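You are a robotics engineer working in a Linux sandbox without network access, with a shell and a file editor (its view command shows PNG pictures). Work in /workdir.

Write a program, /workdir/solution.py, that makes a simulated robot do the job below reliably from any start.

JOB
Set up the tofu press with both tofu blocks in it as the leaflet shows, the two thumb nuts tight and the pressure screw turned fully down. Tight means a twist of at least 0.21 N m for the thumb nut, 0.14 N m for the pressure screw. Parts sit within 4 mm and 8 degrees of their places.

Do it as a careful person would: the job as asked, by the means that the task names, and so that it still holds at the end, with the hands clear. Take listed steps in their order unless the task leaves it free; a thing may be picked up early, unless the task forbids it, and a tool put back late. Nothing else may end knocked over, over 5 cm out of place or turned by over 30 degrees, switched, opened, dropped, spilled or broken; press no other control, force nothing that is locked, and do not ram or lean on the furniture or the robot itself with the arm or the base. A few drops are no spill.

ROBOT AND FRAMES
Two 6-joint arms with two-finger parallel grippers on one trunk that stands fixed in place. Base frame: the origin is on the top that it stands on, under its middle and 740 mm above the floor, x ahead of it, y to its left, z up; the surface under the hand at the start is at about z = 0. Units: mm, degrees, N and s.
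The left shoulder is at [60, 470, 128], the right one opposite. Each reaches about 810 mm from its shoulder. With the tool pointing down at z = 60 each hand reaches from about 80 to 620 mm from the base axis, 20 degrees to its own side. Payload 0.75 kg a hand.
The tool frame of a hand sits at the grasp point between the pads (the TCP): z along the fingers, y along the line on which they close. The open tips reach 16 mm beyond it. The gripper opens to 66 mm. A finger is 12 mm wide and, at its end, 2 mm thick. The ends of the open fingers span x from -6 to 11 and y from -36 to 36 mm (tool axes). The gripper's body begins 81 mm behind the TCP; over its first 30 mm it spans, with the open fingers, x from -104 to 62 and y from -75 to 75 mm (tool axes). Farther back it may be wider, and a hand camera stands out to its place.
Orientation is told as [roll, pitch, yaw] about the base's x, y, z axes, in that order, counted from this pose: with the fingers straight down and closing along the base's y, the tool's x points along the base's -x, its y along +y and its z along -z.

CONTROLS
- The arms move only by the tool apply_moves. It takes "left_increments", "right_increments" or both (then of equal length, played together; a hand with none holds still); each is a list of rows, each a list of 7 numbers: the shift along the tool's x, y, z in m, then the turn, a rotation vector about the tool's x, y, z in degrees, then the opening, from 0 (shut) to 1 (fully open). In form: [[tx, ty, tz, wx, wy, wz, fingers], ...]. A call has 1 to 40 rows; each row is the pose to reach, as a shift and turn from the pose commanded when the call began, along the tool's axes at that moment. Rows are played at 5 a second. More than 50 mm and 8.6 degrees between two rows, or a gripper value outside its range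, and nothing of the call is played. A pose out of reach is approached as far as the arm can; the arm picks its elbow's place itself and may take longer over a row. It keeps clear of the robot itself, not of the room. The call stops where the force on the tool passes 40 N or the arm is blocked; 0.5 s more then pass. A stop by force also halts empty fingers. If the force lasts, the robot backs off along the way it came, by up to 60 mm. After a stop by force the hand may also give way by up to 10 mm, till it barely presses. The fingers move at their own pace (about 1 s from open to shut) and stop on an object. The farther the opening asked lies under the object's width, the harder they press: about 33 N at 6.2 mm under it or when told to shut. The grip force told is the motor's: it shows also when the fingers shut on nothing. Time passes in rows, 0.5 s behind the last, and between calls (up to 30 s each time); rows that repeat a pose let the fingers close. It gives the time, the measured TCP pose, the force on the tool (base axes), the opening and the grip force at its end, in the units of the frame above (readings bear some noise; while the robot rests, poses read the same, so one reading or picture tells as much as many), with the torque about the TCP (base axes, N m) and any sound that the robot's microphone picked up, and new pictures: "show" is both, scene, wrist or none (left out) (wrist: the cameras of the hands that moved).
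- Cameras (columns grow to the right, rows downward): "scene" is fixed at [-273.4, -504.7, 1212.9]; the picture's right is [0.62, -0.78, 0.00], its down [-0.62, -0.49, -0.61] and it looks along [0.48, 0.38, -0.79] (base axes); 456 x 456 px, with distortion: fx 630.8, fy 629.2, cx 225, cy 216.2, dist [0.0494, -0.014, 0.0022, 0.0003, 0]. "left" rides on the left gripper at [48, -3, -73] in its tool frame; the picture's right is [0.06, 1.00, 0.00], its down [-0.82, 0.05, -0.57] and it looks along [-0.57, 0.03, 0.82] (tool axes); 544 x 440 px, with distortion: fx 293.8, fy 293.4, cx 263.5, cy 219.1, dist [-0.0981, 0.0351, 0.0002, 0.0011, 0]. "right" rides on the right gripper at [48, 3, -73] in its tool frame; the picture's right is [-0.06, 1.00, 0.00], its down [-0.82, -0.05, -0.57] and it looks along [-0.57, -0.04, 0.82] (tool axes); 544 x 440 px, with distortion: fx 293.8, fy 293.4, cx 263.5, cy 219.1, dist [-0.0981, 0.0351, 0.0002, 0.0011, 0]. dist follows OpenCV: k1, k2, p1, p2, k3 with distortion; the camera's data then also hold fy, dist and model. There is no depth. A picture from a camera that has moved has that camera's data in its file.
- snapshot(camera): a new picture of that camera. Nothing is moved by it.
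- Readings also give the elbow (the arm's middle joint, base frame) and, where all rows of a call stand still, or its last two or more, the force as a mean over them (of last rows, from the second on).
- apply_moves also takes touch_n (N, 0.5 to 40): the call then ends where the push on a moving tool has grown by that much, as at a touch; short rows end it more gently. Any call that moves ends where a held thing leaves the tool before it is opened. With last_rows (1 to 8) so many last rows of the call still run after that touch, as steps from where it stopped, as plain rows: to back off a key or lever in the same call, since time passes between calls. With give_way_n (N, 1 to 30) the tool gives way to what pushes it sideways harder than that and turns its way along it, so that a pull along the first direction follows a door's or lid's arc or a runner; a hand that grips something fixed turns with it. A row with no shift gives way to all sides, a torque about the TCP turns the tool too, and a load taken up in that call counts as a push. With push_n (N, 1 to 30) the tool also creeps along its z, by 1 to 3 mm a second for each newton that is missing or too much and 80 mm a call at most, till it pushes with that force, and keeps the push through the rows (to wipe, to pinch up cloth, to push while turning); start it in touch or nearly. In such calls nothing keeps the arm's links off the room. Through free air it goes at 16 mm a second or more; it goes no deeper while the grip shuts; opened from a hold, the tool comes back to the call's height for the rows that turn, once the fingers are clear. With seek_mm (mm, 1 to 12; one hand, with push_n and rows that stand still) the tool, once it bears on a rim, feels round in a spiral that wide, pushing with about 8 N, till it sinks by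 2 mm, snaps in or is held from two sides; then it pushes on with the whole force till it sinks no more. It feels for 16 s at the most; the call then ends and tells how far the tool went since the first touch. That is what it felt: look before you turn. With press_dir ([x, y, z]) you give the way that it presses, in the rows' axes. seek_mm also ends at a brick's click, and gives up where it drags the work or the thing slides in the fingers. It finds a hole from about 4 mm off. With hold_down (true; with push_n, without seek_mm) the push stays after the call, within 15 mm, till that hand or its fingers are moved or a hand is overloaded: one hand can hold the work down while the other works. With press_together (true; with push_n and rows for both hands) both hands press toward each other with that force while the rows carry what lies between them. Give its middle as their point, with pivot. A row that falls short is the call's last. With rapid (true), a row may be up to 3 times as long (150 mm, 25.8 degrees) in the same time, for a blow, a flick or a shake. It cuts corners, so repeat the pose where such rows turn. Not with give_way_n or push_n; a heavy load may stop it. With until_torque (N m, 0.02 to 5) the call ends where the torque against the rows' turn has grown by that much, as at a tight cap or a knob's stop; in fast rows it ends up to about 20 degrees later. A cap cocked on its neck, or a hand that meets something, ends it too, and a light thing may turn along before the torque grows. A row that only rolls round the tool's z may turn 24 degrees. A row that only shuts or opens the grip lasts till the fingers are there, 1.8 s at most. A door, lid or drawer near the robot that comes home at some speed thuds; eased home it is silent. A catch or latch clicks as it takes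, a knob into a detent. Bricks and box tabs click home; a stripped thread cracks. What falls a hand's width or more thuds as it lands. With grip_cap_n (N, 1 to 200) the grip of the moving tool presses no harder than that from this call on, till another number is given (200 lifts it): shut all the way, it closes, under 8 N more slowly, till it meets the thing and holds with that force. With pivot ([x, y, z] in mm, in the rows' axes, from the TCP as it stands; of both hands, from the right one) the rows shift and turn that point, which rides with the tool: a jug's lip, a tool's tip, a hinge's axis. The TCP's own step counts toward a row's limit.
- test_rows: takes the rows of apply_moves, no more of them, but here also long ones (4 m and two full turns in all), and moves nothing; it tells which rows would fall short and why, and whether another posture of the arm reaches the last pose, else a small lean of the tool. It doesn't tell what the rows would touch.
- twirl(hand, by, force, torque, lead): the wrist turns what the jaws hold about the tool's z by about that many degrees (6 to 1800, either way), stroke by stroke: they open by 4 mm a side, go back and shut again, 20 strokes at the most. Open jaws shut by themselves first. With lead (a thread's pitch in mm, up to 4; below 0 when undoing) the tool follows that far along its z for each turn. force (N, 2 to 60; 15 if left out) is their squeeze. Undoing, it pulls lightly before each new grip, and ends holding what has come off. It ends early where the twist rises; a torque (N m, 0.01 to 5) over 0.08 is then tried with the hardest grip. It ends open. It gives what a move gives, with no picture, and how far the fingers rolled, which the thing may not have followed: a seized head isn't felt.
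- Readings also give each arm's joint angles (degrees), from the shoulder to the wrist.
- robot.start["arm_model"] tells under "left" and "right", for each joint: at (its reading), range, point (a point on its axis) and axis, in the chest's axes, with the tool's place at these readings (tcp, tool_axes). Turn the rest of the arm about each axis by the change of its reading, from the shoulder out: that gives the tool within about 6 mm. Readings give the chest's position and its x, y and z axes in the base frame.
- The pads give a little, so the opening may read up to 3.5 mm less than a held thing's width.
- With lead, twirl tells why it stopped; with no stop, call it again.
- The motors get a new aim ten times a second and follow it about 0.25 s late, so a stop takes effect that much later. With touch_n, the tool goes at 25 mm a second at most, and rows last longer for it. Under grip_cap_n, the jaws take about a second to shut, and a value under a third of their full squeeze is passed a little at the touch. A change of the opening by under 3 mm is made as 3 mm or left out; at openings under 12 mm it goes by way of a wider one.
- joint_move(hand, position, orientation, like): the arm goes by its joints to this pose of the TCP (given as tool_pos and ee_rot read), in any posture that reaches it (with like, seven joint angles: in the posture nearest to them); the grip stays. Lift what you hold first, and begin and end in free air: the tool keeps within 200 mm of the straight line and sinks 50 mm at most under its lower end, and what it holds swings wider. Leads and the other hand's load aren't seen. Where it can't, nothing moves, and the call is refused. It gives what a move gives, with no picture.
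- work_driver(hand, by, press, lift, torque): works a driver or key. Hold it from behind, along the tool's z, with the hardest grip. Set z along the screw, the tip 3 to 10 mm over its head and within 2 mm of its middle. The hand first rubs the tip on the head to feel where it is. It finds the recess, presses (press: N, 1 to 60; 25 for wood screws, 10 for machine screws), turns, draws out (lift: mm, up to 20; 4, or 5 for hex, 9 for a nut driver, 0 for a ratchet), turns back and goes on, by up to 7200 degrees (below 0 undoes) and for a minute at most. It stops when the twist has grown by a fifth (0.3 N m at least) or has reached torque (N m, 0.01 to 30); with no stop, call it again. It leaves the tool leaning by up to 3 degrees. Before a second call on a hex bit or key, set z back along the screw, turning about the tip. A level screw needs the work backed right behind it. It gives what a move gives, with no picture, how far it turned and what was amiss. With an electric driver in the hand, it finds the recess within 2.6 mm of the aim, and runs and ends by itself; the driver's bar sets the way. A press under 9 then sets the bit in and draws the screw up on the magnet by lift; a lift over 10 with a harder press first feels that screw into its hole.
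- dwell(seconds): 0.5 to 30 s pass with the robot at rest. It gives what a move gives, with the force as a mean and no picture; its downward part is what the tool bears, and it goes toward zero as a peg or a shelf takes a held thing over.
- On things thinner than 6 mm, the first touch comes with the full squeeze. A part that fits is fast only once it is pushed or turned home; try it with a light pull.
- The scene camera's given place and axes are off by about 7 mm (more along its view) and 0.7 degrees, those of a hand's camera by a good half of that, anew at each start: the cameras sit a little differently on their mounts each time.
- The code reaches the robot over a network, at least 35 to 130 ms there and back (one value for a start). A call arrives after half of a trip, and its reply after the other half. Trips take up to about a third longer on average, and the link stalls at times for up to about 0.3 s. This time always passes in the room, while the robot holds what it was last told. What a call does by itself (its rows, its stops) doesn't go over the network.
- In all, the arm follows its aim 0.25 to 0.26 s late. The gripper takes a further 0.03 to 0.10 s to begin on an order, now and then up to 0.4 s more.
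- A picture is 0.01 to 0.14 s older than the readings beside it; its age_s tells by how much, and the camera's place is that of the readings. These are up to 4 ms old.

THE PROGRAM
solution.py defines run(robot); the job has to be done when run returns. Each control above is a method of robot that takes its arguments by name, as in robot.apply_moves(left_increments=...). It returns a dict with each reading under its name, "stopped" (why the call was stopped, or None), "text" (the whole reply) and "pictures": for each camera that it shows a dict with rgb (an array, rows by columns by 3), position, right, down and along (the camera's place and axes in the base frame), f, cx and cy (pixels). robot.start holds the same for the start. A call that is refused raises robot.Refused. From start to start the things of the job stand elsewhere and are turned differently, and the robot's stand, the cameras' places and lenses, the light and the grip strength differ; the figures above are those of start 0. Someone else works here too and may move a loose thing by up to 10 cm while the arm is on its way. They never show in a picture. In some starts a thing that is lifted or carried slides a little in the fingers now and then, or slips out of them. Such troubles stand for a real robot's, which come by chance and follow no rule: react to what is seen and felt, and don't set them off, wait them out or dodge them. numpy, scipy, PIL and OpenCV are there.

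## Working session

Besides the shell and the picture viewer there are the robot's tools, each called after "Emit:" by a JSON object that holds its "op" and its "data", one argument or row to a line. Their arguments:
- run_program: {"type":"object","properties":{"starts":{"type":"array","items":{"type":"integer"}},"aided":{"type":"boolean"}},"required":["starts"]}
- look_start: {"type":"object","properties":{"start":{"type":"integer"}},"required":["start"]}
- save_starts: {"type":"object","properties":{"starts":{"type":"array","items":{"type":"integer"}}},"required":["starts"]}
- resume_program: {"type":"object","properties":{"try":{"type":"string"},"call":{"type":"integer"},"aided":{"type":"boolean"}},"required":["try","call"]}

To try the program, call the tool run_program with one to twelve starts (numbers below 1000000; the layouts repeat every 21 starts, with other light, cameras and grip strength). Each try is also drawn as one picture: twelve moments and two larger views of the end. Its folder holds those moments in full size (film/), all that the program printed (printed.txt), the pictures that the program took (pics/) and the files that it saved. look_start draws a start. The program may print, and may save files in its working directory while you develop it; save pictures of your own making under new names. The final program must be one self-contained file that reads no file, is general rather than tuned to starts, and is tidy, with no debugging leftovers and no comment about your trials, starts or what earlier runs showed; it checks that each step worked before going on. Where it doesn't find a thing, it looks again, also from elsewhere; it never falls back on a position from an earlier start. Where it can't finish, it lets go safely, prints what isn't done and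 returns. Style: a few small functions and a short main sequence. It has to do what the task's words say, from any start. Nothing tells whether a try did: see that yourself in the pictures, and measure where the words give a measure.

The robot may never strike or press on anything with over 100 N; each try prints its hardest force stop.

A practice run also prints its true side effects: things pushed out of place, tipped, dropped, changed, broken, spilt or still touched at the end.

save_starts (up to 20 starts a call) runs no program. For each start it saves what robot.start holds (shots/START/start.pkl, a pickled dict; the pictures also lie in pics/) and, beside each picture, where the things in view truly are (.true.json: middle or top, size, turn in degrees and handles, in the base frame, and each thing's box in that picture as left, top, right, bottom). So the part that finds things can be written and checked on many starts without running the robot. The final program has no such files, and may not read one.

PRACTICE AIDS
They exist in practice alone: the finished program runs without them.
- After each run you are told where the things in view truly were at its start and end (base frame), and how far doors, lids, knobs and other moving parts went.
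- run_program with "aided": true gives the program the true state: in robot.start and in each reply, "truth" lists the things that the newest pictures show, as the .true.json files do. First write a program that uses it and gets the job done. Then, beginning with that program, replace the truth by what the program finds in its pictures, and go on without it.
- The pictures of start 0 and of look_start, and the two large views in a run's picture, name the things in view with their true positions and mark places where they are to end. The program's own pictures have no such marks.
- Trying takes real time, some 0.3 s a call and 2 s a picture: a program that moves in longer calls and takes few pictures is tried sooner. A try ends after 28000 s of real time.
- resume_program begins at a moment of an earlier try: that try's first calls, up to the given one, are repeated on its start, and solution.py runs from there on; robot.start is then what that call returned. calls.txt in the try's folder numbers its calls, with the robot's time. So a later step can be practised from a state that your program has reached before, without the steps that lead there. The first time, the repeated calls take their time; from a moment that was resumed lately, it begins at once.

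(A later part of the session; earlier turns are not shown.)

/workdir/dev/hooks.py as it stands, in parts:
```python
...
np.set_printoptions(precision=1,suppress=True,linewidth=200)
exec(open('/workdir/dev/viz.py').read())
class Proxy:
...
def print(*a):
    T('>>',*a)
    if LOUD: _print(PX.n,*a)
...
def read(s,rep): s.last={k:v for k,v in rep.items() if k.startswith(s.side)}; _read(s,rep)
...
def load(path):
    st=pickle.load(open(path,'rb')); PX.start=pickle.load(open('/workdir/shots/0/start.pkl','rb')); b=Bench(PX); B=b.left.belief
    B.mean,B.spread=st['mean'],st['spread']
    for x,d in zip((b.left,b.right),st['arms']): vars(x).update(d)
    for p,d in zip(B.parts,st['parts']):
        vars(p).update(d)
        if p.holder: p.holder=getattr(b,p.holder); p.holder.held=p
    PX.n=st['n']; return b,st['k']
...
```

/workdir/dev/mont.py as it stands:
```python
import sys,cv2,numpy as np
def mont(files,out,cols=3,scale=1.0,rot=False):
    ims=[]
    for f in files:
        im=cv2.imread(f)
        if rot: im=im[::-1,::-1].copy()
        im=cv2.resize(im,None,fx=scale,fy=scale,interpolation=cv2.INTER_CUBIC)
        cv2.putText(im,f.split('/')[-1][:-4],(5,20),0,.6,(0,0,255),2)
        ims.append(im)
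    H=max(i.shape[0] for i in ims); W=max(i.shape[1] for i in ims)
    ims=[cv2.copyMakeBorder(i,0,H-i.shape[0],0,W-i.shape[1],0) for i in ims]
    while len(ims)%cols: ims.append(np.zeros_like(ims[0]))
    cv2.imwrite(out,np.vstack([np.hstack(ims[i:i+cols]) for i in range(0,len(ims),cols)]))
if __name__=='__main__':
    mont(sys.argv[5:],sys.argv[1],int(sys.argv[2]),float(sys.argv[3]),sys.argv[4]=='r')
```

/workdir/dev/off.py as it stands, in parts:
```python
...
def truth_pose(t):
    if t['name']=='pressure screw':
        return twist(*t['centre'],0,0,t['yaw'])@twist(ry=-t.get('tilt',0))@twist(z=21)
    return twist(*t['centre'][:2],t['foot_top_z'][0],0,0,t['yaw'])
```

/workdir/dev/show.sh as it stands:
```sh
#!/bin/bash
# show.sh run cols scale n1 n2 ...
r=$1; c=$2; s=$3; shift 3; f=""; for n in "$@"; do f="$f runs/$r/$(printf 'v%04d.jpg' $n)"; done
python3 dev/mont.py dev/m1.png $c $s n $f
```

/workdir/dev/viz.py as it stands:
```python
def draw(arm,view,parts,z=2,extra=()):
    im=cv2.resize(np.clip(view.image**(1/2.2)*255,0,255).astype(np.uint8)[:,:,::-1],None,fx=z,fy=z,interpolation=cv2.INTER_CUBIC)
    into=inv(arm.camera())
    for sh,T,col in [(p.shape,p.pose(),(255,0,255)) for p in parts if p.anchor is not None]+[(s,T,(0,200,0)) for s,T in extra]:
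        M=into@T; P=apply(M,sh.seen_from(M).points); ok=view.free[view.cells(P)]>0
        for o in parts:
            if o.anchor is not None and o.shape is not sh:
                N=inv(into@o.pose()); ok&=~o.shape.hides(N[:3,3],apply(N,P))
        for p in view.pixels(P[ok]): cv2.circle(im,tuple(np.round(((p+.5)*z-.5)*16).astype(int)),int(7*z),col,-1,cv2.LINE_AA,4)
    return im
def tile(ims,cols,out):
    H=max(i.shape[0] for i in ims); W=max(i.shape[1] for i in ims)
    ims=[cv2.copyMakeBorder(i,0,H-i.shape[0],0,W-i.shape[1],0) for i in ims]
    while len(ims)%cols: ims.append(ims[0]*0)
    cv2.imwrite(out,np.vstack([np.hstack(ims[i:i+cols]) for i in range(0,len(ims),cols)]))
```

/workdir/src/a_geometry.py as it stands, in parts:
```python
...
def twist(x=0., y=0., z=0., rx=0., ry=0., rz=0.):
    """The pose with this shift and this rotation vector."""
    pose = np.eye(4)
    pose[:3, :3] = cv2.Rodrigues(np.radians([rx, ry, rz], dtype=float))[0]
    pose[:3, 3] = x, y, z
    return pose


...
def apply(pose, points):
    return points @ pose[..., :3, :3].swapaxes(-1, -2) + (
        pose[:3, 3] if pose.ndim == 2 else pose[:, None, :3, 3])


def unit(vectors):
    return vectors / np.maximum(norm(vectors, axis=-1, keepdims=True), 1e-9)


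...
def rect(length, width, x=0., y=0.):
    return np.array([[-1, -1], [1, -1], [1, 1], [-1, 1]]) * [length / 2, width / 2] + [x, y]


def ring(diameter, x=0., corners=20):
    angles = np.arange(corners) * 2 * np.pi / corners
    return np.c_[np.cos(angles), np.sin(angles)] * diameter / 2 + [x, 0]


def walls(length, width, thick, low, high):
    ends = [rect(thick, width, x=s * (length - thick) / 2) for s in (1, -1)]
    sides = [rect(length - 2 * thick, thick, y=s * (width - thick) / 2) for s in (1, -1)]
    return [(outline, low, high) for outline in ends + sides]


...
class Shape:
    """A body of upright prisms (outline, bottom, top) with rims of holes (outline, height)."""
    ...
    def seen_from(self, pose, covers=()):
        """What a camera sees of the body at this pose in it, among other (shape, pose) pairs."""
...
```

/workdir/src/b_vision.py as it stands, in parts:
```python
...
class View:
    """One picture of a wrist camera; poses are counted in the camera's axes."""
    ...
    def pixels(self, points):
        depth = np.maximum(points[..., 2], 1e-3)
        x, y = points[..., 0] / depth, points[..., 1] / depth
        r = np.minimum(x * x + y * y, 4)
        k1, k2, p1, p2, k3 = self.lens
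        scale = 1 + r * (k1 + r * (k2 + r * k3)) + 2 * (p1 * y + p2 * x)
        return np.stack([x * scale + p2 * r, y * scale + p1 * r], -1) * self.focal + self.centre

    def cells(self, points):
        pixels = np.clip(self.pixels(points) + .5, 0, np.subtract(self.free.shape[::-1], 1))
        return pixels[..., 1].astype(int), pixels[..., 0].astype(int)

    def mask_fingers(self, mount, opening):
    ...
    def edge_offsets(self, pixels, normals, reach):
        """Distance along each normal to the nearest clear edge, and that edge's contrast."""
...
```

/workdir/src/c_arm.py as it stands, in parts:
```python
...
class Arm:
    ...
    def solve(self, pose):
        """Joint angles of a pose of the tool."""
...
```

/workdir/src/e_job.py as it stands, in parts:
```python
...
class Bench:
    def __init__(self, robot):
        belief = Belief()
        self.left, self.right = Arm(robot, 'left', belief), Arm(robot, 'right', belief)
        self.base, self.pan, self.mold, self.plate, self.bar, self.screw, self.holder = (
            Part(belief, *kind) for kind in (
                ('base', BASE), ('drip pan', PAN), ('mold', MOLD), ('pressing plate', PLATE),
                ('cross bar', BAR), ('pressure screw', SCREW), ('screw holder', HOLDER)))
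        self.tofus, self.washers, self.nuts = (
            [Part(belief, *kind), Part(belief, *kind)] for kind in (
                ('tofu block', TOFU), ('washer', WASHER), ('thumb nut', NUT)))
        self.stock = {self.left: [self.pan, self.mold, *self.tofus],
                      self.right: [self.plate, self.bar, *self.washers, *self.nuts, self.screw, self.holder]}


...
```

Emit:
{"op": "run_program", "data": {
  "starts": [0,1,2],
  "aided": true
}}

```text
start 0: the program ran to its end; ended at 252 s after 166 calls; force stops 2, the hardest at 42 N; side effects: none; picture: runs/014_start0/film.png
truly, at the start (base frame, mm): tofu press base middle [290.0, 47.0, 71.0], turned -14.0 degrees; drip pan middle [257.0, 359.0, 14.0], turned 81.0 degrees; tofu mold middle [366.0, 327.0, 35.0], turned -90.0 degrees; tofu block middle [461.0, 372.0, 24.0], turned -90.0 degrees; tofu block middle [471.0, 295.0, 24.0], turned -139.0 degrees; pressing plate middle [263.0, -250.0, 19.0], turned -90.0 degrees; cross bar middle [333.0, -250.0, 12.0], turned -90.0 degrees; nylon washer middle [431.0, -180.0, 15.0], turned -90.0 degrees; nylon washer middle [431.0, -240.0, 15.0], turned -90.0 degrees; thumb nut middle [497.0, -170.0, 12.0], turned 57.0 degrees; thumb nut middle [385.0, -218.0, 12.0], turned 11.0 degrees; pressure screw middle [513.0, -337.0, 24.0], turned 29.0 degrees; blue prep tray middle [358.0, 317.0, 6.0], turned -90.0 degrees; beige prep tray middle [366.0, -250.0, 15.0], turned -90.0 degrees; tofu press leaflet middle [641.0, -15.0, 133.0], turned -91.0 degrees; napkin middle [322.0, 564.0, 17.0], its own corners [[263.0, 627.0, 1.0], [244.0, 487.0, 1.0], [401.0, 498.0, 1.0], [384.0, 644.0, 1.0]], 25% lying open
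truly, at the end (base frame, mm): tofu press base middle [244.0, -7.0, 71.0], turned 0.0 degrees; drip pan middle [245.0, -7.0, 32.0], turned 180.0 degrees; tofu mold middle [248.0, -7.0, 57.0], turned 0.0 degrees; tofu block middle [461.0, 372.0, 24.0], turned -90.0 degrees; tofu block middle [225.0, -6.0, 54.0], turned 0.0 degrees; pressing plate middle [263.0, -250.0, 19.0], turned -90.0 degrees; cross bar middle [333.0, -250.0, 12.0], turned -90.0 degrees; nylon washer middle [431.0, -180.0, 15.0], turned -90.0 degrees; nylon washer middle [431.0, -240.0, 15.0], turned -90.0 degrees; thumb nut middle [497.0, -170.0, 12.0], turned 57.0 degrees; thumb nut middle [385.0, -218.0, 12.0], turned 11.0 degrees; pressure screw middle [513.0, -337.0, 24.0], turned 29.0 degrees; beige prep tray middle [366.0, -250.0, 15.0], turned -90.0 degrees; blue prep tray middle [358.0, 317.0, 6.0], turned -90.0 degrees; tofu press leaflet middle [641.0, -15.0, 133.0], turned -91.0 degrees

start 1: the program ran to its end; ended at 153 s after 102 calls; force stops 4, the hardest at 48 N; side effects: none; picture: runs/014_start1/film.png
truly, at the start (base frame, mm): tofu press base middle [340.0, 75.0, 71.0], turned -12.0 degrees; drip pan middle [263.0, 399.0, 14.0], turned -94.0 degrees; tofu mold middle [366.0, 416.0, 35.0], turned -94.0 degrees; tofu block middle [355.0, 303.0, 24.0], turned 139.0 degrees; tofu block middle [458.0, 341.0, 24.0], turned -94.0 degrees; pressing plate middle [250.0, -147.0, 19.0], turned -78.0 degrees; cross bar middle [326.0, -201.0, 12.0], turned -89.0 degrees; nylon washer middle [423.0, -129.0, 15.0], turned -89.0 degrees; nylon washer middle [424.0, -189.0, 15.0], turned -89.0 degrees; thumb nut middle [377.0, -181.0, 12.0], turned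 116.0 degrees; thumb nut middle [275.0, -237.0, 12.0], turned 100.0 degrees; pressure screw middle [386.0, -313.0, 24.0], turned -99.0 degrees; beige prep tray middle [359.0, -200.0, 15.0], turned -89.0 degrees; blue prep tray middle [358.0, 383.0, 6.0], turned -94.0 degrees; tofu press leaflet middle [643.0, 184.0, 133.0], turned -88.0 degrees
truly, at the end (base frame, mm): tofu press base middle [240.0, -7.0, 71.0], turned 1.0 degrees; drip pan middle [263.0, 399.0, 14.0], turned -93.0 degrees; tofu mold middle [364.0, 417.0, 35.0], turned -94.0 degrees; tofu block middle [354.0, 303.0, 24.0], turned 139.0 degrees; tofu block middle [457.0, 342.0, 24.0], turned -94.0 degrees; pressing plate middle [250.0, -147.0, 19.0], turned -78.0 degrees; cross bar middle [326.0, -201.0, 12.0], turned -89.0 degrees; nylon washer middle [423.0, -129.0, 15.0], turned -89.0 degrees; nylon washer middle [424.0, -189.0, 15.0], turned -89.0 degrees; thumb nut middle [377.0, -181.0, 12.0], turned 116.0 degrees; thumb nut middle [275.0, -237.0, 12.0], turned 100.0 degrees; pressure screw middle [386.0, -313.0, 24.0], turned -99.0 degrees; blue prep tray middle [356.0, 383.0, 6.0], turned -94.0 degrees; napkin middle [322.0, 614.0, 17.0], its own corners [[263.0, 677.0, 1.0], [244.0, 537.0, 1.0], [401.0, 548.0, 1.0], [384.0, 694.0, 1.0]], 25% lying open; beige prep tray middle [359.0, -200.0, 15.0], turned -89.0 degrees

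start 2: the program ran to its end; ended at 309 s after 221 calls; force stops 3, the hardest at 42 N; side effects: none; picture: runs/014_start2/film.png
truly, at the start (base frame, mm): tofu press base middle [315.0, -2.0, 71.0], turned -175.0 degrees; drip pan middle [248.0, 300.0, 14.0], turned -82.0 degrees; tofu mold middle [360.0, 274.0, 35.0], turned 103.0 degrees; tofu block middle [419.0, 397.0, 24.0], turned 7.0 degrees; tofu block middle [450.0, 283.0, 24.0], turned -82.0 degrees; pressing plate middle [258.0, -239.0, 19.0], turned -93.0 degrees; cross bar middle [328.0, -243.0, 12.0], turned -93.0 degrees; nylon washer middle [429.0, -178.0, 15.0], turned -93.0 degrees; nylon washer middle [426.0, -237.0, 15.0], turned -93.0 degrees; thumb nut middle [417.0, -348.0, 12.0], turned -172.0 degrees; thumb nut middle [479.0, -240.0, 12.0], turned -93.0 degrees; pressure screw middle [472.0, -305.0, 24.0], turned -136.0 degrees; beige prep tray middle [361.0, -244.0, 15.0], turned -93.0 degrees; blue prep tray middle [343.0, 303.0, 6.0], turned -82.0 degrees; tofu press leaflet middle [650.0, 92.0, 133.0], turned -90.0 degrees
truly, at the end (base frame, mm): tofu press base middle [244.0, -7.0, 71.0], turned -178.0 degrees; drip pan middle [243.0, -7.0, 32.0], turned 2.0 degrees; tofu mold middle [240.0, -11.0, 57.0], turned -177.0 degrees; tofu block middle [211.0, -14.0, 58.0], turned 17.0 degrees; tofu block middle [450.0, 283.0, 24.0], turned -82.0 degrees; pressing plate middle [258.0, -239.0, 19.0], turned -93.0 degrees; cross bar middle [328.0, -243.0, 12.0], turned -93.0 degrees; nylon washer middle [429.0, -178.0, 15.0], turned -93.0 degrees; thumb nut middle [417.0, -348.0, 12.0], turned -172.0 degrees; pressure screw middle [472.0, -305.0,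 24.0], turned -136.0 degrees; beige prep tray middle [361.0, -244.0, 15.0], turned -93.0 degrees; blue prep tray middle [343.0, 303.0, 6.0], turned -82.0 degrees
```

```bash
cd /workdir; for s in 0 1 2; do echo "--- $s"; grep -E '>>|stopped|Stopped' runs/014_start$s/trace.txt | grep -v drag | cut -c1-170; done; sed -n '/^.* >> == step 1/,$p' runs/014_start1/trace.txt | head -30 | cut -c1-200
```

```text
--- 0
0 >> == step 0 base
7 >> posts [198.1  66.3 376.5  21.4]
26 >> posts [142.   -9.7 324.5  13.4]
42 >> posts [148.8  -9.8 332.8  -8.9]
42 >> == step 1 drip pan
64 >> entered -2.4 [0.1 0.5]
65 >> lowered 3.2 [1.  0.3]
70 >> drip pan off [-0.9 -1.4 -1.1  0.3 -0.2 -0.4]
70 >> == step 2 mold
86 >> entered -7.7 [-0.  -0.3]
87 >> lowered 3.9 [ 0.1 -2. ]
92 >> mold off [-0.9  2.7  1.3  0.1 -0.1 -0.2]
92 >> == step 3 first tofu block
117 >> entered -3.1 [-0.7  0.4]
118 >> lowered 2.0 [-1.4  1.1]
123 >> tofu block off [-1.7  2.  -1.8 -0.4 -4.8  0.3]
123 >> first tofu block: the tofu block does not sit right
141 >> first tofu block: the fingers shut to 61 mm on the tofu block
152 apply l [226.3  -8.1  95. ] F [ 0.7 -0.6  4.7] M 0.04 op 66.1 0.2  stops so far: 1, the hardest at 42 N stopped in row 3 (left hand): the force on the tool passed its
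152 >> first tofu block: the left arm was stopped: stopped in row 3 (left hand): the force on the tool passed its limit at 42 N (the readings are from after the stop); th
163 apply l [225.7 -11.7  93.9] F [ 1.2 -1.9  4.3] M 0.06 op 65.5 0.1  stops so far: 2, the hardest at 42 N stopped in row 3 (left hand): the force on the tool passed its
163 >> first tofu block: the left arm was stopped: stopped in row 3 (left hand): the force on the tool passed its limit at 40 N (the readings are from after the stop); th
166 >> == end
--- 1
0 >> == step 0 base
17 >> posts [255.   94.1 434.7  54.9]
35 >> posts [144.7 -10.4 323.7  32.2]
54 >> posts [153.3 -12.9 337.2  -6.6]
54 >> == step 1 drip pan
65 apply l [227.8 423.4  23.4] F [-0.4 -0.3  5.1] M 0.02 op 17.7 0.0  left hand out of reach, approached as far as the arm can: row 2 (row 2: the arm would meet the robot
65 >> drip pan: the left arm was stopped: stopped in row 3 (left hand): the force on the tool passed its limit at 44 N (the readings are from after the stop); the command
76 apply l [226.7 422.7  23.6] F [-2.1 -0.1  4.4] M -0.01 op 17.8 0.1  left hand out of reach, approached as far as the arm can: row 2 (row 2: the arm would meet the robo
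76 >> drip pan: the left arm was stopped: stopped in row 3 (left hand): the force on the tool passed its limit at 43 N (the readings are from after the stop); the command
86 apply l [226.6 422.4  23.4] F [-1.5 -0.9  4.2] M -0.03 op 17.7 0.1  left hand out of reach, approached as far as the arm can: row 2 (row 2: the arm would meet the robo
86 >> drip pan: the left arm was stopped: stopped in row 3 (left hand): the force on the tool passed its limit at 43 N (the readings are from after the stop); the command
99 apply l [226.8 423.5  23.5] F [-1.6  0.9  5.4] M -0.06 op 17.4 0.0  left hand out of reach, approached as far as the arm can: row 2 (row 2: the arm would meet the robo
99 >> drip pan: the left arm was stopped: stopped in row 3 (left hand): the force on the tool passed its limit at 48 N (the readings are from after the stop); the command
102 >> == end
--- 2
0 >> == step 0 base
7 >> posts [221.  -14.3 404.3   1.7]
28 >> posts [149.1 -13.5 332.2   5.2]
47 >> posts [150.1 -13.3 334.1  -7.5]
47 >> == step 1 drip pan
66 >> entered -0.6 [ 0.5 -1. ]
75 >> entered -2.5 [ 1.1 -0.3]
76 >> lowered 4.0 [ 1.5 -0.6]
81 >> drip pan off [-0.9  0.7  1.3  1.3 -0.7 -0. ]
81 >> == step 2 mold
106 >> entered -4.7 [ 0.5 -0.7]
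107 >> lowered 3.4 [ 2.3 -2.9]
112 >> mold off [-2.4  3.6  1.8  0.1 -0.  -0.2]
112 >> mold: the mold does not sit right
136 >> entered -2.3 [-0.2 -0.9]
137 >> lowered 2.1 [-0.1 -2.3]
142 >> mold off [ 1.1  2.2  1.4 -0.3 -0.1 -0.7]
142 >> == step 3 first tofu block
160 >> entered -5.9 [-1.  -0.4]
161 >> lowered 3.9 [-1.2 -1.2]
166 >> tofu block off [-5.7 -1.5  3.9  0.4 -0.7  0. ]
166 >> first tofu block: the tofu block does not sit right
181 apply l [206.6 -11.8  96.4] F [-0.2 -0.1  4.2] M -0.05 op 65.8 0.0  stops so far: 1, the hardest at 42 N stopped in row 3 (left hand): the force on the tool passed it
181 >> first tofu block: the left arm was stopped: stopped in row 3 (left hand): the force on the tool passed its limit at 42 N (the readings are from after the stop); th
195 apply l [207.2 -12.1  96.1] F [ 0.1 -0.3  5.6] M 0.02 op 66.0 0.2  stops so far: 2, the hardest at 42 N stopped in row 2 (left hand): the force on the tool passed its
195 >> first tofu block: the left arm was stopped: stopped in row 2 (left hand): the force on the tool passed its limit at 41 N (the readings are from after the stop); th
218 apply l [207.3 -12.9  95.9] F [-0.9  0.4  2. ] M 0.04 op 65.8 0.1  stops so far: 3, the hardest at 42 N stopped in row 2 (left hand): the force on the tool passed its
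218 >> first tofu block: the left arm was stopped: stopped in row 2 (left hand): the force on the tool passed its limit at 40 N (the readings are from after the stop); th
221 >> == end
54 >> == step 1 drip pan
55 apply l [315.  338.5 261.9] F [ 3.9 -3.3  2.9] M 0.05 op 65.7 0.2 
56    search PAN 0.82 [264.2 401.   -2.4]
56    obs drip pan True 0.00 0.83 0.82 0.86 0.78 96.00 shift [ 1.1 -0.5 -1.6  0.   0.   0.6] at [264.8 402.   -4. ]
56    obs drip pan True 0.00 0.82 0.83 0.86 0.77 96.00 shift [ 0.  -0.1 -0.3  0.  -0.  -0. ] at [264.9 402.   -4.3]
56    search MOLD 0.85 [367.  416.2   5.5]
56    obs mold True 0.00 0.85 0.85 0.78 0.90 415.00 shift [ 0.1  0.2 -0.5 -0.2 -0.2 -0.3] at [366.7 416.3   5.1]
56    search TOFU 0.9 [461.1 342.1   5.2]
56    obs tofu block True 0.00 0.89 0.90 0.89 0.83 87.00 shift [-0.2 -0.  -2.2 -0.  -0.   0. ] at [461.1 341.9   3. ]
56    search TOFU 0.86 [358.2 302.    3.8]
56    obs tofu block True 0.00 0.86 0.85 0.87 0.95 88.00 shift [-1.1  0.1 -2.8 -0.   0.2  0.4] at [359.  301.2   1.1]
57 apply l [223.8 437.5  77.6] F [ 0.3 -0.2  1.1] M -0.03 op 65.7 0.1 
58    obs drip pan True 0.00 0.77 0.80 0.77 0.58 202.00 shift [-2.2 -1.2 -2.6  0.1 -0.1  0.6] at [266.  399.3  -5.8]
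58    obs mold True 1.00 0.52 0.52 0.48 0.98 60.00 shift [ 2.4 -2.   4.4 -0.2 -0.1 -0.4] at [369.8 417.3  10.8]
59 apply l [224.6 434.7  53.5] F [0.4 1.2 3.1] M -0.01 op 65.7 0.0  left hand out of reach, approached as far as the arm can: row 2 (row 2: the arm would meet the robot's body; short by 20.0 mm and 0.
60    obs drip pan True 1.00 0.84 0.84 0.69 0.64 237.00 shift [-5.4 -0.5 -3.4 -0.3 -0.5  0.4] at [266.2 393.9  -9.2]
60    obs mold False 0.00 0.33 0.35 0.42 0.96 24.00 shift [-0. -0.  0. -0. -0. -0.] at [369.8 417.3  10.7]
61 apply l [223.7 434.7  52.2] F [1.1 1.1 2.2] M -0.03 op 18.5 0.1  left hand out of reach, approached as far as the arm can: row 1 (row 1: the arm would meet the robot's body; short by 6.0 mm and 0.0
62 apply l [225.  422.7  27.9] F [1.7 0.8 1.6] M -0.01 op 18.1 0.0 
63 apply l [225.  422.7  27.4] F [-0.1  0.3  2.4] M 0.07 op 18.1 0.0 
64 apply l [226.1 423.9  27.4] F [0.7 0.2 1.7] M -0.02 op 18.1 0.1 
65 apply l [227.8 423.4  23.4] F [-0.4 -0.3  5.1] M 0.02 op 17.7 0.0  left hand out of reach, approached as far as the arm can: row 2 (row 2: the arm would meet the robot's body; short by 6.0 mm and 0
65 >> drip pan: the left arm was stopped: stopped in row 3 (left hand): the force on the tool passed its limit at 44 N (the readings are from after the stop); the commanded pose is now the measured on
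66 apply l [227.3 423.6  24.7] F [ 1.9 -1.2 -2.5] M 0.01 op 29.9 0.1  stops so far: 1, the hardest at 44 N
67 apply l [229.8 422.6  79.4] F [-0.4 -0.7 -4.2] M 0.08 op 30.2 0.2  stops so far: 1, the hardest at 44 N
68 apply r [ 259.2 -424.4  261.6] F [0.3 0.1 0.6] M -0.02 op 66.0 0.0  stops so far: 1, the hardest at 44 N
69 apply l [227.7 425.1  67.3] F [-0.2 -1.1  2.8] M 0.04 op 66.0 0.1  stops so far: 1, the hardest at 44 N
70    obs drip pan True 0.00 0.85 0.85 0.75 0.54 206.00 shift [ 0.1 -0.2 -0.2 -0.1 -0.1  0. ] at [266.4 394.   -9.4]
70    obs mold False 0.00 0.49 0.47 0.46 0.97 51.00 shift [ 0.  0.  0.  0.  0. -0.] at [370.  417.3  10.7]
71 apply l [225.2 425.4  50. ] F [1.4 1.8 1.8] M -0.02 op 66.0 0.1  left hand out of reach, approached as far as the arm can: row 2 (row 2: the arm would meet the robot's body; short by 17.0 mm and 0.
```

```bash
cd /workdir; sed -n '/^70 >> == step 2/,/^123 >> first/p' runs/014_start0/trace.txt | cut -c1-150; grep -h "^59 apply" runs/014_start1/trace.txt;  dev/show.sh 014_start1 2 0.8 58 60; cp dev/m1.png dev/m2.png; ls runs/014_start0/v* | tail -22 | tr '\n' ' '
```

```text
70 >> == step 2 mold
71 apply l [333.  324.8 129.4] F [ 2.6 -1.7 -0.4] M 0.04 op 66.1 0.1 
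72    obs mold True 0.00 0.80 0.81 0.66 0.95 233.00 shift [ 0.1  0.1 -0.1  0.3 -0.1 -0.1] at [363.4 325.1   4.7]
72    obs tofu block True 0.00 0.83 0.83 0.87 0.98 48.00 shift [-0.1 -0.1  0.3 -0.4 -0.2  0. ] at [461.9 370.7  -0.7]
73 apply l [331.3 324.8  90.6] F [ 0.4 -0.3  1.9] M -0.06 op 66.1 0.0 
74    obs mold True 0.00 0.78 0.80 0.63 0.94 269.00 shift [-0.   0.1 -0.1  0.1 -0.  -0. ] at [363.1 325.    4.6]
74    obs tofu block True 0.00 0.72 0.73 0.75 0.89 28.00 shift [ 0.2  0.4  0.8 -0.1 -0.2  0.1] at [461.5 370.8   0. ]
75 apply l [331.8 324.   84.9] F [1.9 0.3 1.5] M -0.06 op 19.7 0.1 
76 apply l [331.2 323.8  69. ] F [-0.2 -1.   1.7] M 0.05 op 19.7 0.0 
77 apply l [330.8 323.9  68.5] F [-0.1 -0.5  3.8] M 0.02 op 4.1 32.6 {'grip_cap_n': 200}
78 apply l [330.8 323.9  68.5] F [ 0.5 -1.4  3.6] M 0.08 op 4.1 33.0 
79 apply l [331.3 324.1 108.7] F [-1.1 -1.1 -3.3] M 0.02 op 4.1 33.2 
80    obs mold True 0.00 0.73 0.75 0.65 0.92 134.00 shift [ 0.6  0.1  0.2  0.1 -0.1  0.1] at [362.3 325.4  44.7]
81 apply l [243.4 -45.7 132.7] F [  4.8 -12.8   1.1] M -0.04 op 4.1 32.8 
82    obs base True 0.00 0.55 0.50 0.38 0.94 67.00 shift [-0.1  0.1 -0.   0.   0.   0. ] at [240.6  -8.4  -0.8]
82    obs mold True 0.00 0.74 0.75 0.64 0.77 177.00 shift [-0.   0.1 -0.   0.1  0.  -0.1] at [241.6  -8.7  69.6]
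83 apply l [242.5 -45.4 116.7] F [  4.7 -10.6   0.2] M -0.05 op 4.1 33.3 
84    obs base True 0.00 0.54 0.52 0.43 0.97 61.00 shift [ 0.  -0.1 -0.  -0.   0.   0. ] at [240.6  -8.3  -0.8]
84    obs mold True 0.00 0.74 0.75 0.67 0.84 180.00 shift [-0.  0. -0.  0. -0.  0.] at [240.7  -8.8  53.5]
85 apply l [242.1 -44.6 107.8] F [  4.2 -12.5  -0.1] M -0.05 op 4.1 33.4 
86 apply l [242.2 -45.   98.3] F [ 1.6 -4.7  1.1] M -0.05 op 4.1 32.6 
86 >> entered -7.7 [-0.  -0.3]
87 apply l [242.3 -46.7  91.9] F [ 0.9 -1.8  2.2] M 0.0 op 4.1 32.7 
87 >> lowered 3.9 [ 0.1 -2. ]
88 apply l [242.  -45.8  89.2] F [ 0.  -1.2  0.7] M -0.06 op 20.0 0.0 
89 apply l [241.9 -45.8  89.1] F [ 0.1 -0.7  0.8] M -0.05 op 20.0 0.0 
90 apply l [241.  -46.4 133.3] F [-1.8  6.7 -2.1] M -0.07 op 20.0 0.2 
91 apply l [241.4 -46.8 138.6] F [-3.8 10.8 -3.3] M -0.07 op 66.1 0.1 
92    obs base True 0.00 0.72 0.70 0.58 0.88 218.00 shift [ 0.  -0.1  0.   0.  -0.  -0. ] at [240.5  -8.2  -0.8]
92    obs mold True 0.00 0.86 0.84 0.77 0.99 287.00 shift [-0.7  2.1  1.3  0.2 -0.1 -0.2] at [241.2 -10.5  26.5]
92 >> mold off [-0.9  2.7  1.3  0.1 -0.1 -0.2]
92 >> == step 3 first tofu block
93 apply l [475.3 293.8 104.8] F [ 0.5 -0.6  2.2] M 0.03 op 66.1 0.1 
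94    obs tofu block True 0.00 0.88 0.88 0.75 0.86 88.00 shift [-1.9  1.8  1.5  0.   0.  -0.2] at [468.8 294.    1.5]
94    obs tofu block True 0.00 0.77 0.79 0.91 0.86 73.00 shift [ 0.2  0.4  1.1 -0.  -0.1 -0.1] at [459.9 371.    0.6]
95 apply l [469.  292.6  69.7] F [ 0.9 -1.   1.6] M -0.06 op 66.1 0.0 
96    obs tofu block True 0.00 0.76 0.76 0.49 0.79 88.00 shift [ 0.   0.   0.1  0.   0.2 -0.1] at [469.6 293.7   0.6]
96    obs tofu block True 0.00 0.68 0.70 0.81 0.82 60.00 shift [-0.   0.   0.   0.  -0.1 -0.1] at [459.9 371.1   0.7]
97 apply l [468.9 292.3  64.5] F [-0.3  0.3  0.9] M 0.05 op 66.1 0.0 
98 apply l [469.2 293.2  45.9] F [ 1.1 -0.6  2. ] M -0.01 op 66.1 0.0 
99 apply l [468.5 294.1  43.7] F [ 1.5 -0.3  2.8] M 0.03 op 49.0 3.7 {'grip_cap_n': 3.5}
100 apply l [468.7 294.1  43.6] F [ 0.9 -0.7  3.2] M 0.08 op 48.7 3.2 
101 apply l [469.1 293.3  81.4] F [ 0.4 -0.9 -4.1] M 0.06 op 48.7 2.4 
102    obs tofu block True 0.00 0.57 0.46 0.33 0.66 72.00 shift [ 0.8 -3.2 -1.6 -3.  -4.   1.5] at [471.2 292.7  36.4]
103 apply l [209.8 -15.4 165.3] F [-1.5  8.5 -4.3] M -0.04 op 48.7 2.4 
104    obs base True 0.00 0.72 0.68 0.53 0.91 141.00 shift [-0.1 -0.  -0.   0.   0.  -0. ] at [240.4  -7.9  -0.8]
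104    obs mold True 0.00 0.78 0.78 0.76 0.97 104.00 shift [-0.   0.  -0.  -0.  -0.1  0. ] at [241.3 -10.7  26.4]
104    obs tofu block True 0.00 0.51 0.52 0.44 0.56 74.00 shift [ 0.   0.  -0.1  0.1 -0.  -0.1] at [212.9 -10.8 120.9]
105 apply l [211.5 -16.2 142.8] F [ 0.3 -1.1  2.2] M -0.03 op 48.7 2.4 
106    obs base True 0.00 0.70 0.70 0.50 0.87 154.00 shift [-0. -0. -0.  0. -0. -0.] at [240.5  -7.9  -0.8]
106    obs mold True 0.00 0.78 0.75 0.59 0.96 141.00 shift [-0.   0.   0.1 -0.   0.   0. ] at [241.4 -10.7  26.6]
106    obs tofu block True 0.00 0.57 0.56 0.42 0.66 74.00 shift [ 0.   0.1 -0.   0.2 -0.  -0.2] at [214.  -12.1  98.6]
107 apply l [213.6 -15.  134.9] F [-1.2  0.7 -0.3] M 0.04 op 48.7 2.3 
108 apply l [213.7 -14.7 133.2] F [-1.1  3.7  0.2] M -0.05 op 48.7 2.1 
109 apply l [212.3 -16.  132.6] F [-1.2  1.4  0.8] M 0.08 op 48.7 2.1 
110 apply l [213.3 -15.8 135.7] F [-0.6  0.8 -4.2] M -0.07 op 48.7 1.8 
111 apply l [213.2 -16.2 136.1] F [ 0.9 -2.8 -3.5] M 0.09 op 48.7 2.4 
112 apply l [212.9 -17.3 137. ] F [ 2.4 -5.9 -1.3] M 0.07 op 48.7 2.8 
113 apply l [212.4 -15.  137.4] F [ 0.6 -2.1 -3. ] M 0.05 op 48.7 2.4 
114 apply l [213.3 -15.2 138. ] F [ 1.8 -3.4 -1.7] M -0.08 op 48.7 2.3 
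115 apply l [213.3 -15.2 138.3] F [ 1.1 -4.3 -1.9] M 0.05 op 48.7 2.8 
116 apply l [213.2 -15.3 138.5] F [-0.2 -2.5 -1.8] M 0.07 op 48.7 2.7 
117 apply l [212.3 -15.1 129.4] F [ 0.9 -0.7  2.3] M -0.02 op 48.7 2.6 
117 >> entered -3.1 [-0.7  0.4]
118 apply l [211.5 -13.9  81.6] F [ 0.5 -2.3  4.7] M -0.01 op 48.7 2.6 
118 >> lowered 2.0 [-1.4  1.1]
119 apply l [211.8 -14.4  81.7] F [-0.2  0.6  4.8] M -0.03 op 65.5 0.1 
120 apply l [211.8 -14.4  81.7] F [0.2 0.7 5.3] M -0.01 op 65.5 0.1 
121 apply l [209.9 -14.5 124.2] F [ 0.1  0.  -2.9] M 0.09 op 65.8 0.1 
122 apply l [210.1 -14.7 125.3] F [ 1.  -1.7 -2.1] M 0.02 op 65.8 0.0 
123    obs base True 0.00 0.71 0.72 0.56 0.85 214.00 shift [-0. -0.  0.  0.  0. -0.] at [240.5  -7.9  -0.8]
123    obs mold True 1.00 0.78 0.78 0.67 0.93 292.00 shift [ 5.2 -6.5  0.3  0.1 -0.1 -0.8] at [236.1  -4.1  26.9]
123    obs tofu block True 0.00 0.78 0.78 0.58 0.87 60.00 shift [ 2.8 -4.2 -1.4 -0.4 -4.9 -0.4] at [212.5  -6.6  31.1]
123 >> tofu block off [-1.7  2.  -1.8 -0.4 -4.8  0.3]
123 >> first tofu block: the tofu block does not sit right
59 apply l [224.6 434.7  53.5] F [0.4 1.2 3.1] M -0.01 op 65.7 0.0  left hand out of reach, approached as far as the arm can: row 2 (row 2: the arm would meet the robot's body; short by 20.0 mm and 0.0 degrees)
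runs/014_start0/v0054.jpg runs/014_start0/v0056.jpg runs/014_start0/v0058.jpg runs/014_start0/v0070.jpg runs/014_start0/v0072.jpg runs/014_start0/v0074.jpg runs/014_start0/v0080.jpg runs/014_start0/v0082.jpg runs/014_start0/v0084.jpg runs/014_start0/v0092.jpg runs/014_start0/v0094.jpg runs/014_start0/v0096.jpg runs/014_start0/v0102.jpg runs/014_start0/v0104.jpg runs/014_start0/v0106.jpg runs/014_start0/v0123.jpg runs/014_start0/v0128.jpg runs/014_start0/v0130.jpg runs/014_start0/v0146.jpg runs/014_start0/v0148.jpg runs/014_start0/v0157.jpg runs/014_start0/v0159.jpg 
```

View /workdir/dev/m2.png

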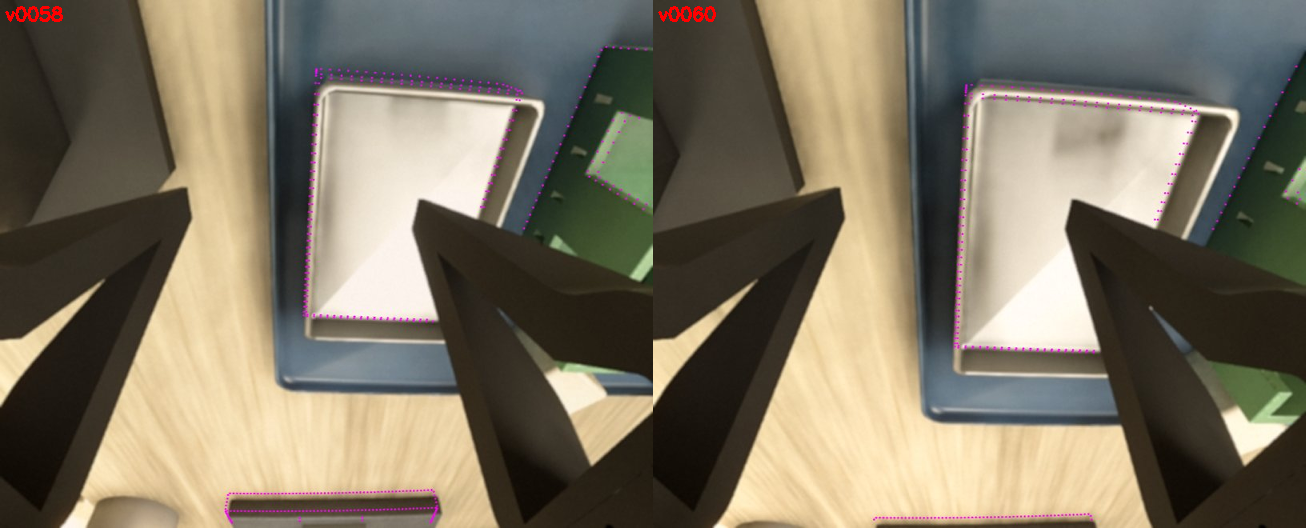

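```bash
cd /workdir; dev/show.sh 014_start0 2 0.9 96 102 106 123
```

```text
(no output)
```

View /workdir/dev/m1.png

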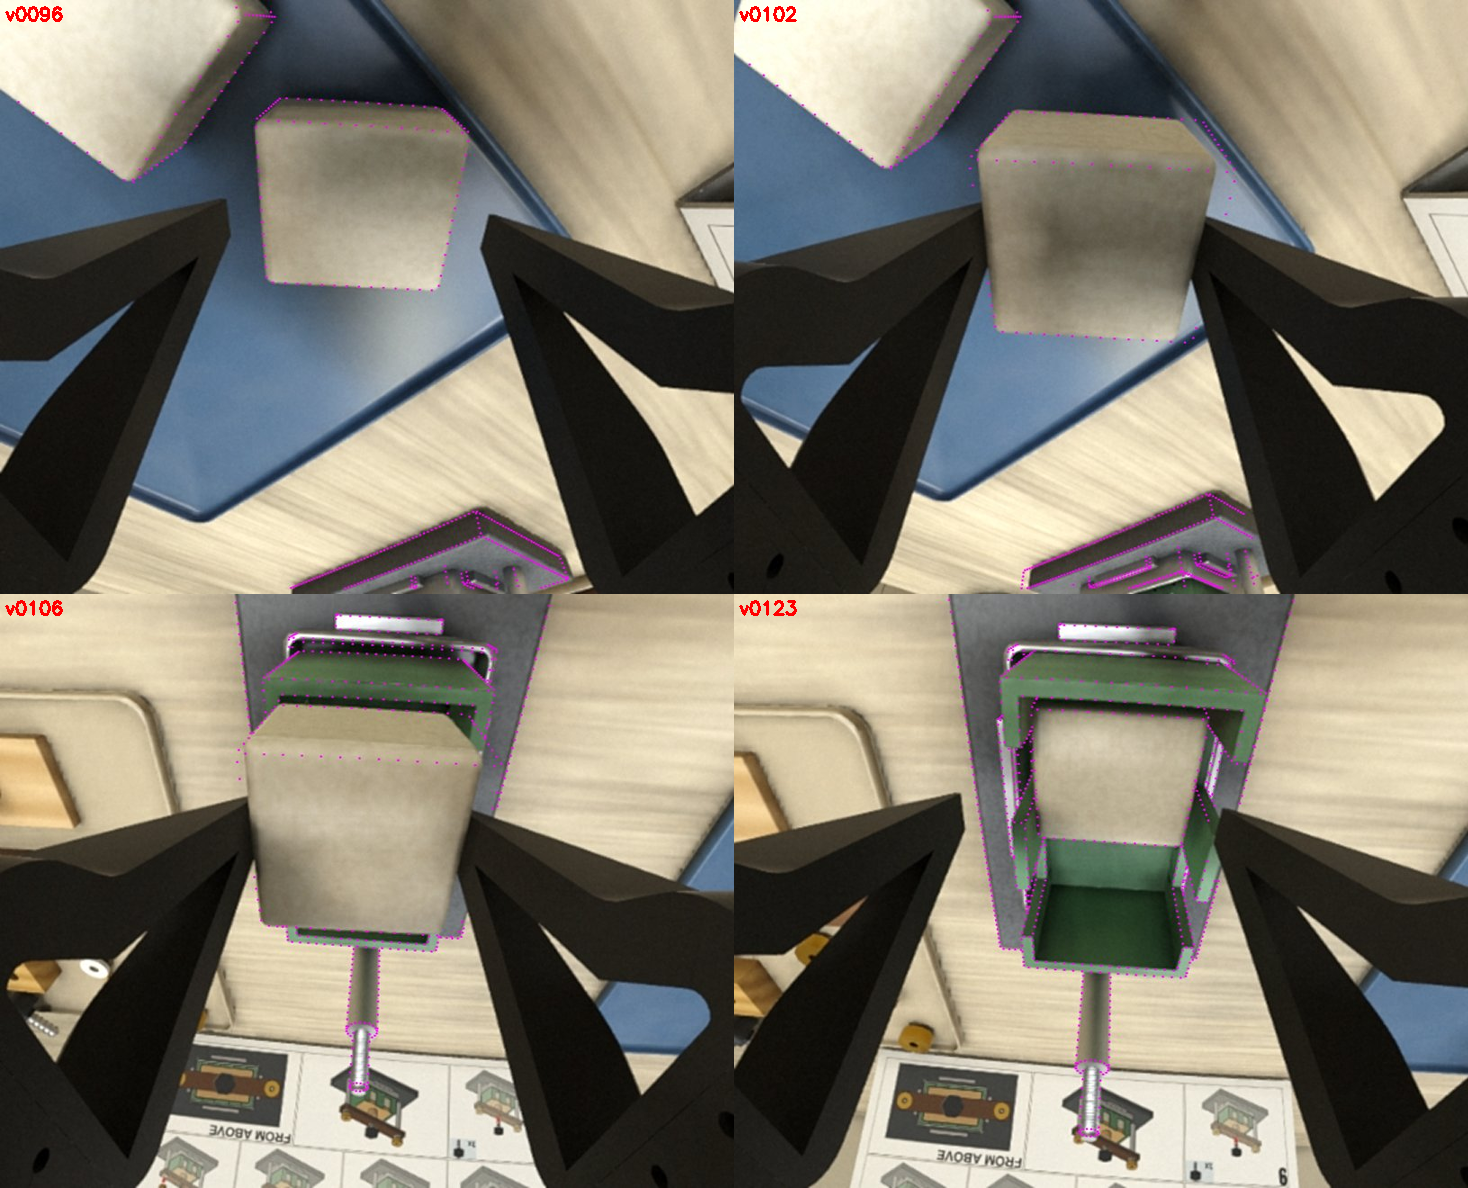

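```bash
cd /workdir; cat > dev/cal.py <<'E'
import pickle,glob,sys
for f in sorted(glob.glob('/workdir/src/[a-d]_*.py')): exec(open(f).read())
exec(open('/workdir/dev/viz.py').read())
from scipy.spatial import cKDTree
np.set_printoptions(precision=2,suppress=True,linewidth=200)
KIND={'tofu press base':'BASE','drip pan':'PAN','tofu mold':'MOLD','tofu block':'TOFU','pressing plate':'PLATE','cross bar':'BAR','nylon washer':'WASHER','thumb nut':'NUT'}
MINE={'base':'BASE','drip pan':'PAN','mold':'MOLD','tofu block':'TOFU','pressing plate':'PLATE','cross bar':'BAR','washer':'WASHER','thumb nut':'NUT','pressure screw':'SCREW','screw holder':'HOLDER'}
def loadlooks(pats,maxd=230,kinds=None):
    L=[]
    for pat in pats:
        for f in sorted(glob.glob('/workdir/runs/%s.pkl'%pat)):
            o=pickle.load(open(f,'rb')); o['f']=f[14:]; v=View(o['pic']); v.mask_fingers(o['mount'],o['opening']); o['v']=v
            o['held']=[(MINE[n],inv(o['cam'])@T) for n,T,h in o['parts'] if h]
            o['things']=[]; offs=[]
            for t in o['truth']:
                k=KIND.get(t['name'])
                if k is None or t['tilt']>0: continue
                T=twist(*t['centre'][:2],t['foot_top_z'][0],rz=t['yaw'])
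                if any(h and MINE[n]==k and norm((P-T)[:2,3])<30 for n,P,h in o['parts']): continue
                o['things'].append((k,T,(f[:25],k,*t['centre'],t['yaw'])))
                offs+=[(norm((T-o['cam'])[:3,3]),(T-P)[:3,3]) for n,P,h in o['parts'] if MINE[n]==k and norm((P-T)[:2,3])<12]
            if offs and any(norm((T-o['cam'])[:3,3])<maxd and (kinds is None or k in kinds) for k,T,_ in o['things']):
                d=min(offs,key=lambda a:a[0])[1]; o['cam0']=o['cam'].copy(); o['cam']=twist(d[0],d[1],0)@o['cam']; L.append(o)
    return L
def bundle(L,M,reaches=(5,4,3,2,2,2),zs=.7):
    gi={};g=[];sg=[]
    for k,(fn,p,s) in M.items(): gi[k]=np.arange(len(g),len(g)+len(p)); g+=list(p); sg+=list(s)
    ii={}
    for o in L:
        for k,T,key in o['things']:
            if key not in ii: ii[key]=np.arange(len(g),len(g)+4); g+=[0]*4; sg+=[.3,.3,.1 if T[2,3]<30 else .3,.3]
        o['i']=np.arange(len(g),len(g)+6); g+=[0]*6; sg+=[2,2,zs,.3,.3,.3]
    g=np.array(g,float); g0=g.copy(); sg=np.array(sg,float)
    def cam(o,g): c=twist(*o['cam'][:3,3]); return c@twist(*g[o['i']])@inv(c)@o['cam']
    def pose(T,key,g): x,y,z,r=g[ii[key]]; return T@twist(x,y,z,rz=r)
    for reach in reaches:
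        sh={k:(M[k][0](*g[gi[k]]) if k in M else globals()[k]) for k in MINE.values()}
        dP={}
        for k in M:
            dP[k]=[]
            for j in range(len(gi[k])):
                p=g[gi[k]].copy(); p[j]+=.002; s2=M[k][0](*p)
                d,n=cKDTree(np.c_[s2.points,s2.tangents]).query(np.c_[sh[k].points,sh[k].tangents])
                dP[k].append(np.where(d[:,None]<.02,(s2.points[n]-sh[k].points)/.002,0))
        H=np.diag(1/sg**2); b=(g0-g)/sg**2; stat={}
        for o in L:
            v=o['v']; into=inv(cam(o,g)); o['draw']=[]
            for k,T,key in o['things']:
                P=into@pose(T,key,g)
                if norm(P[:3,3])>330: continue
                cov=[(sh[k2],into@pose(T2,key2,g)) for k2,T2,key2 in o['things'] if key2!=key]+[(sh[k2],T2) for k2,T2 in o['held']]
                s=sh[k].seen_from(P,cov); ok=v.free[v.cells(apply(P,s.points))]>0
                if ok.sum()<8: continue
                pts,tan=s.points[ok],s.tangents[ok]; px=v.pixels(apply(P,pts)); nr=unit(v.pixels(apply(P,pts+.1*tan))-px)[:,::-1]*[1,-1]
                off,con=v.edge_offsets(px,nr,reach); idx=list(o['i'])+list(ii[key]); J=[]
                for j in idx:
                    g2=g.copy(); g2[j]+=.01; J.append(((v.pixels(apply(inv(cam(o,g2))@pose(T,key,g2),pts))-px)*nr).sum(1)/.01)
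                if k in M:
                    n=cKDTree(np.c_[sh[k].points,sh[k].tangents]).query(np.c_[pts,tan])[1]
                    for d in dP[k]: J.append(((v.pixels(apply(P,pts+.01*d[n]))-px)*nr).sum(1)/.01)
                    idx+=list(gi[k])
                J=np.array(J).T; w=np.minimum(con/.08,1)**2/(1+(off/(reach/3))**2); w=w/.35**2/(1+w.sum()/50)
                H[np.ix_(idx,idx)]+=J.T*w@J; b[idx]+=J.T*w@off; stat.setdefault(k,[]).append(np.mean((con>.06)&(abs(off)<1)))
                o['draw'].append((px,nr,off,con))
        g=g+np.linalg.solve(H,b)
    sd=np.sqrt(np.diag(inv(H)))
    for k in M: print(k,g[gi[k]],'+-',sd[gi[k]])
    print({k:(len(s),round(np.mean(s),2)) for k,s in stat.items()})
    for o in L: o['fit']=cam(o,g); o['dz']=g[o['i']][2]
    return g
def pic(o,z=2.,box=None):
    im=cv2.resize(o['pic']['rgb'][:,:,::-1],None,fx=z,fy=z,interpolation=cv2.INTER_CUBIC)
    for px,nr,off,con in o['draw']:
        for p,d,c in zip(px,off,con): cv2.circle(im,tuple(np.round(((p+.5)*z-.5)*16).astype(int)),20,(255,0,255) if abs(d)<1 and c>.06 else (0,200,0),-1,cv2.LINE_AA,4)
    if box: im=im[int(box[1]*z):int(box[3]*z),int(box[0]*z):int(box[2]*z)].copy()
    cv2.putText(im,o['f'],(5,20),0,.6,(0,0,255),2); return im
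E
cat > dev/c1.py <<'E'
exec(open('/workdir/dev/cal.py').read())
L=loadlooks(['014_start0/l00*','014_start0/l01[0-2]*','014_start2/l00*','014_start2/l01[0-6]*','014_start1/l00[0-5]*'],300); print(len(L))
M={'PAN':(lambda l,w,t,h,fl,fw,fz:Shape([(rect(l-2*t,w-2*t),0,fz-.2)]+walls(l,w,t,0,h),[(rect(fl,fw),fz)]),[126.1,82.1,1.3,19.7,122.1,78.1,4.1],[2,2,.5,1,2,2,1.5]),
'TOFU':(lambda l,w,lo,hi:Shape([(rect(l,w),lo,hi)]),[48.1,54.1,.5,39.5],[1,1,1,1]),
'MOLD':(lambda fz,sz,a,b,l,w,t,h:Shape([(rect(l-2*t,w-2*t),0,fz)]+walls(l,w,t,0,sz)+walls(l,w,t,sz,h)[:2]+[(rect(le,t,x,s*(w-t)/2),sz,h) for s in(1,-1) for x,le in((0,2*a),((l/2-t+b)/2,l/2-t-b),(-(l/2-t+b)/2,l/2-t-b))],[(rect(l-2*t-.1,w-2*t-.1),fz)]),[6,22.1,14.1,38,114,70,4.5,62],[1,1,1,1,.3,.3,.3,.3]),
'BASE':(lambda lo,bed,sho,top,d1,d2,rl,ry,rw,rx,rt,rh,post:Shape([(rect(230,130),lo,bed)]+[p for s in(1,-1) for p in((ring(d1,s*post),bed,sho),(ring(d2,s*post,14),sho,top),(rect(rl,rt,y=s*ry),bed,bed+rh),(rect(rt,rw,x=s*rx),bed,bed+rh))]),[4,22,113,140.7,15,8,69,45.5,43,67.5,5,9,92],[2,1,2,2,.5,.5,1,1,1,1,.5,1,.3])}
bundle(L,M,(6,5,4,3,3,2,2,2,2),1.5)
print([(o['f'][9:16]+o['f'][-7:-4],round(o['dz'],1)) for o in L][:0], np.mean([o['dz'] for o in L]))
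S={o['f']:o for o in L}
tile([pic(S[k],1.7) for k in('014_start0/l0048.pkl','014_start0/l0070.pkl','014_start0/l0092.pkl','014_start0/l0096.pkl') if k in S],2,'dev/m1.png')
E
time python3 dev/c1.py
```

```text
53
PAN [123.84  79.6    0.31  19.85 122.21  79.18   2.3 ] +- [0.11 0.05 0.02 0.12 0.14 0.06 0.15]
TOFU [48.31 54.25  1.92 39.15] +- [0.07 0.08 0.26 0.22]
MOLD [  7.92  22.12  13.93  38.21 113.87  69.84   4.62  62.4 ] +- [0.14 0.11 0.03 0.04 0.08 0.05 0.02 0.1 ]
BASE [  4.9   20.64 112.7  140.    15.01   7.94  69.17  45.61  42.75  67.64   4.66   9.31  92.16] +- [1.75 0.13 0.13 0.13 0.03 0.04 0.09 0.02 0.07 0.04 0.02 0.08 0.06]
{'BASE': (34, np.float64(0.93)), 'PAN': (26, np.float64(0.78)), 'MOLD': (23, np.float64(0.86)), 'PLATE': (13, np.float64(0.69)), 'BAR': (7, np.float64(0.97)), 'WASHER': (1, np.float64(0.95)), 'TOFU': (21, np.float64(0.85))}
[] -0.6736572316911654
real	0m10.535s
user	0m10.160s
sys	0m0.514s
```

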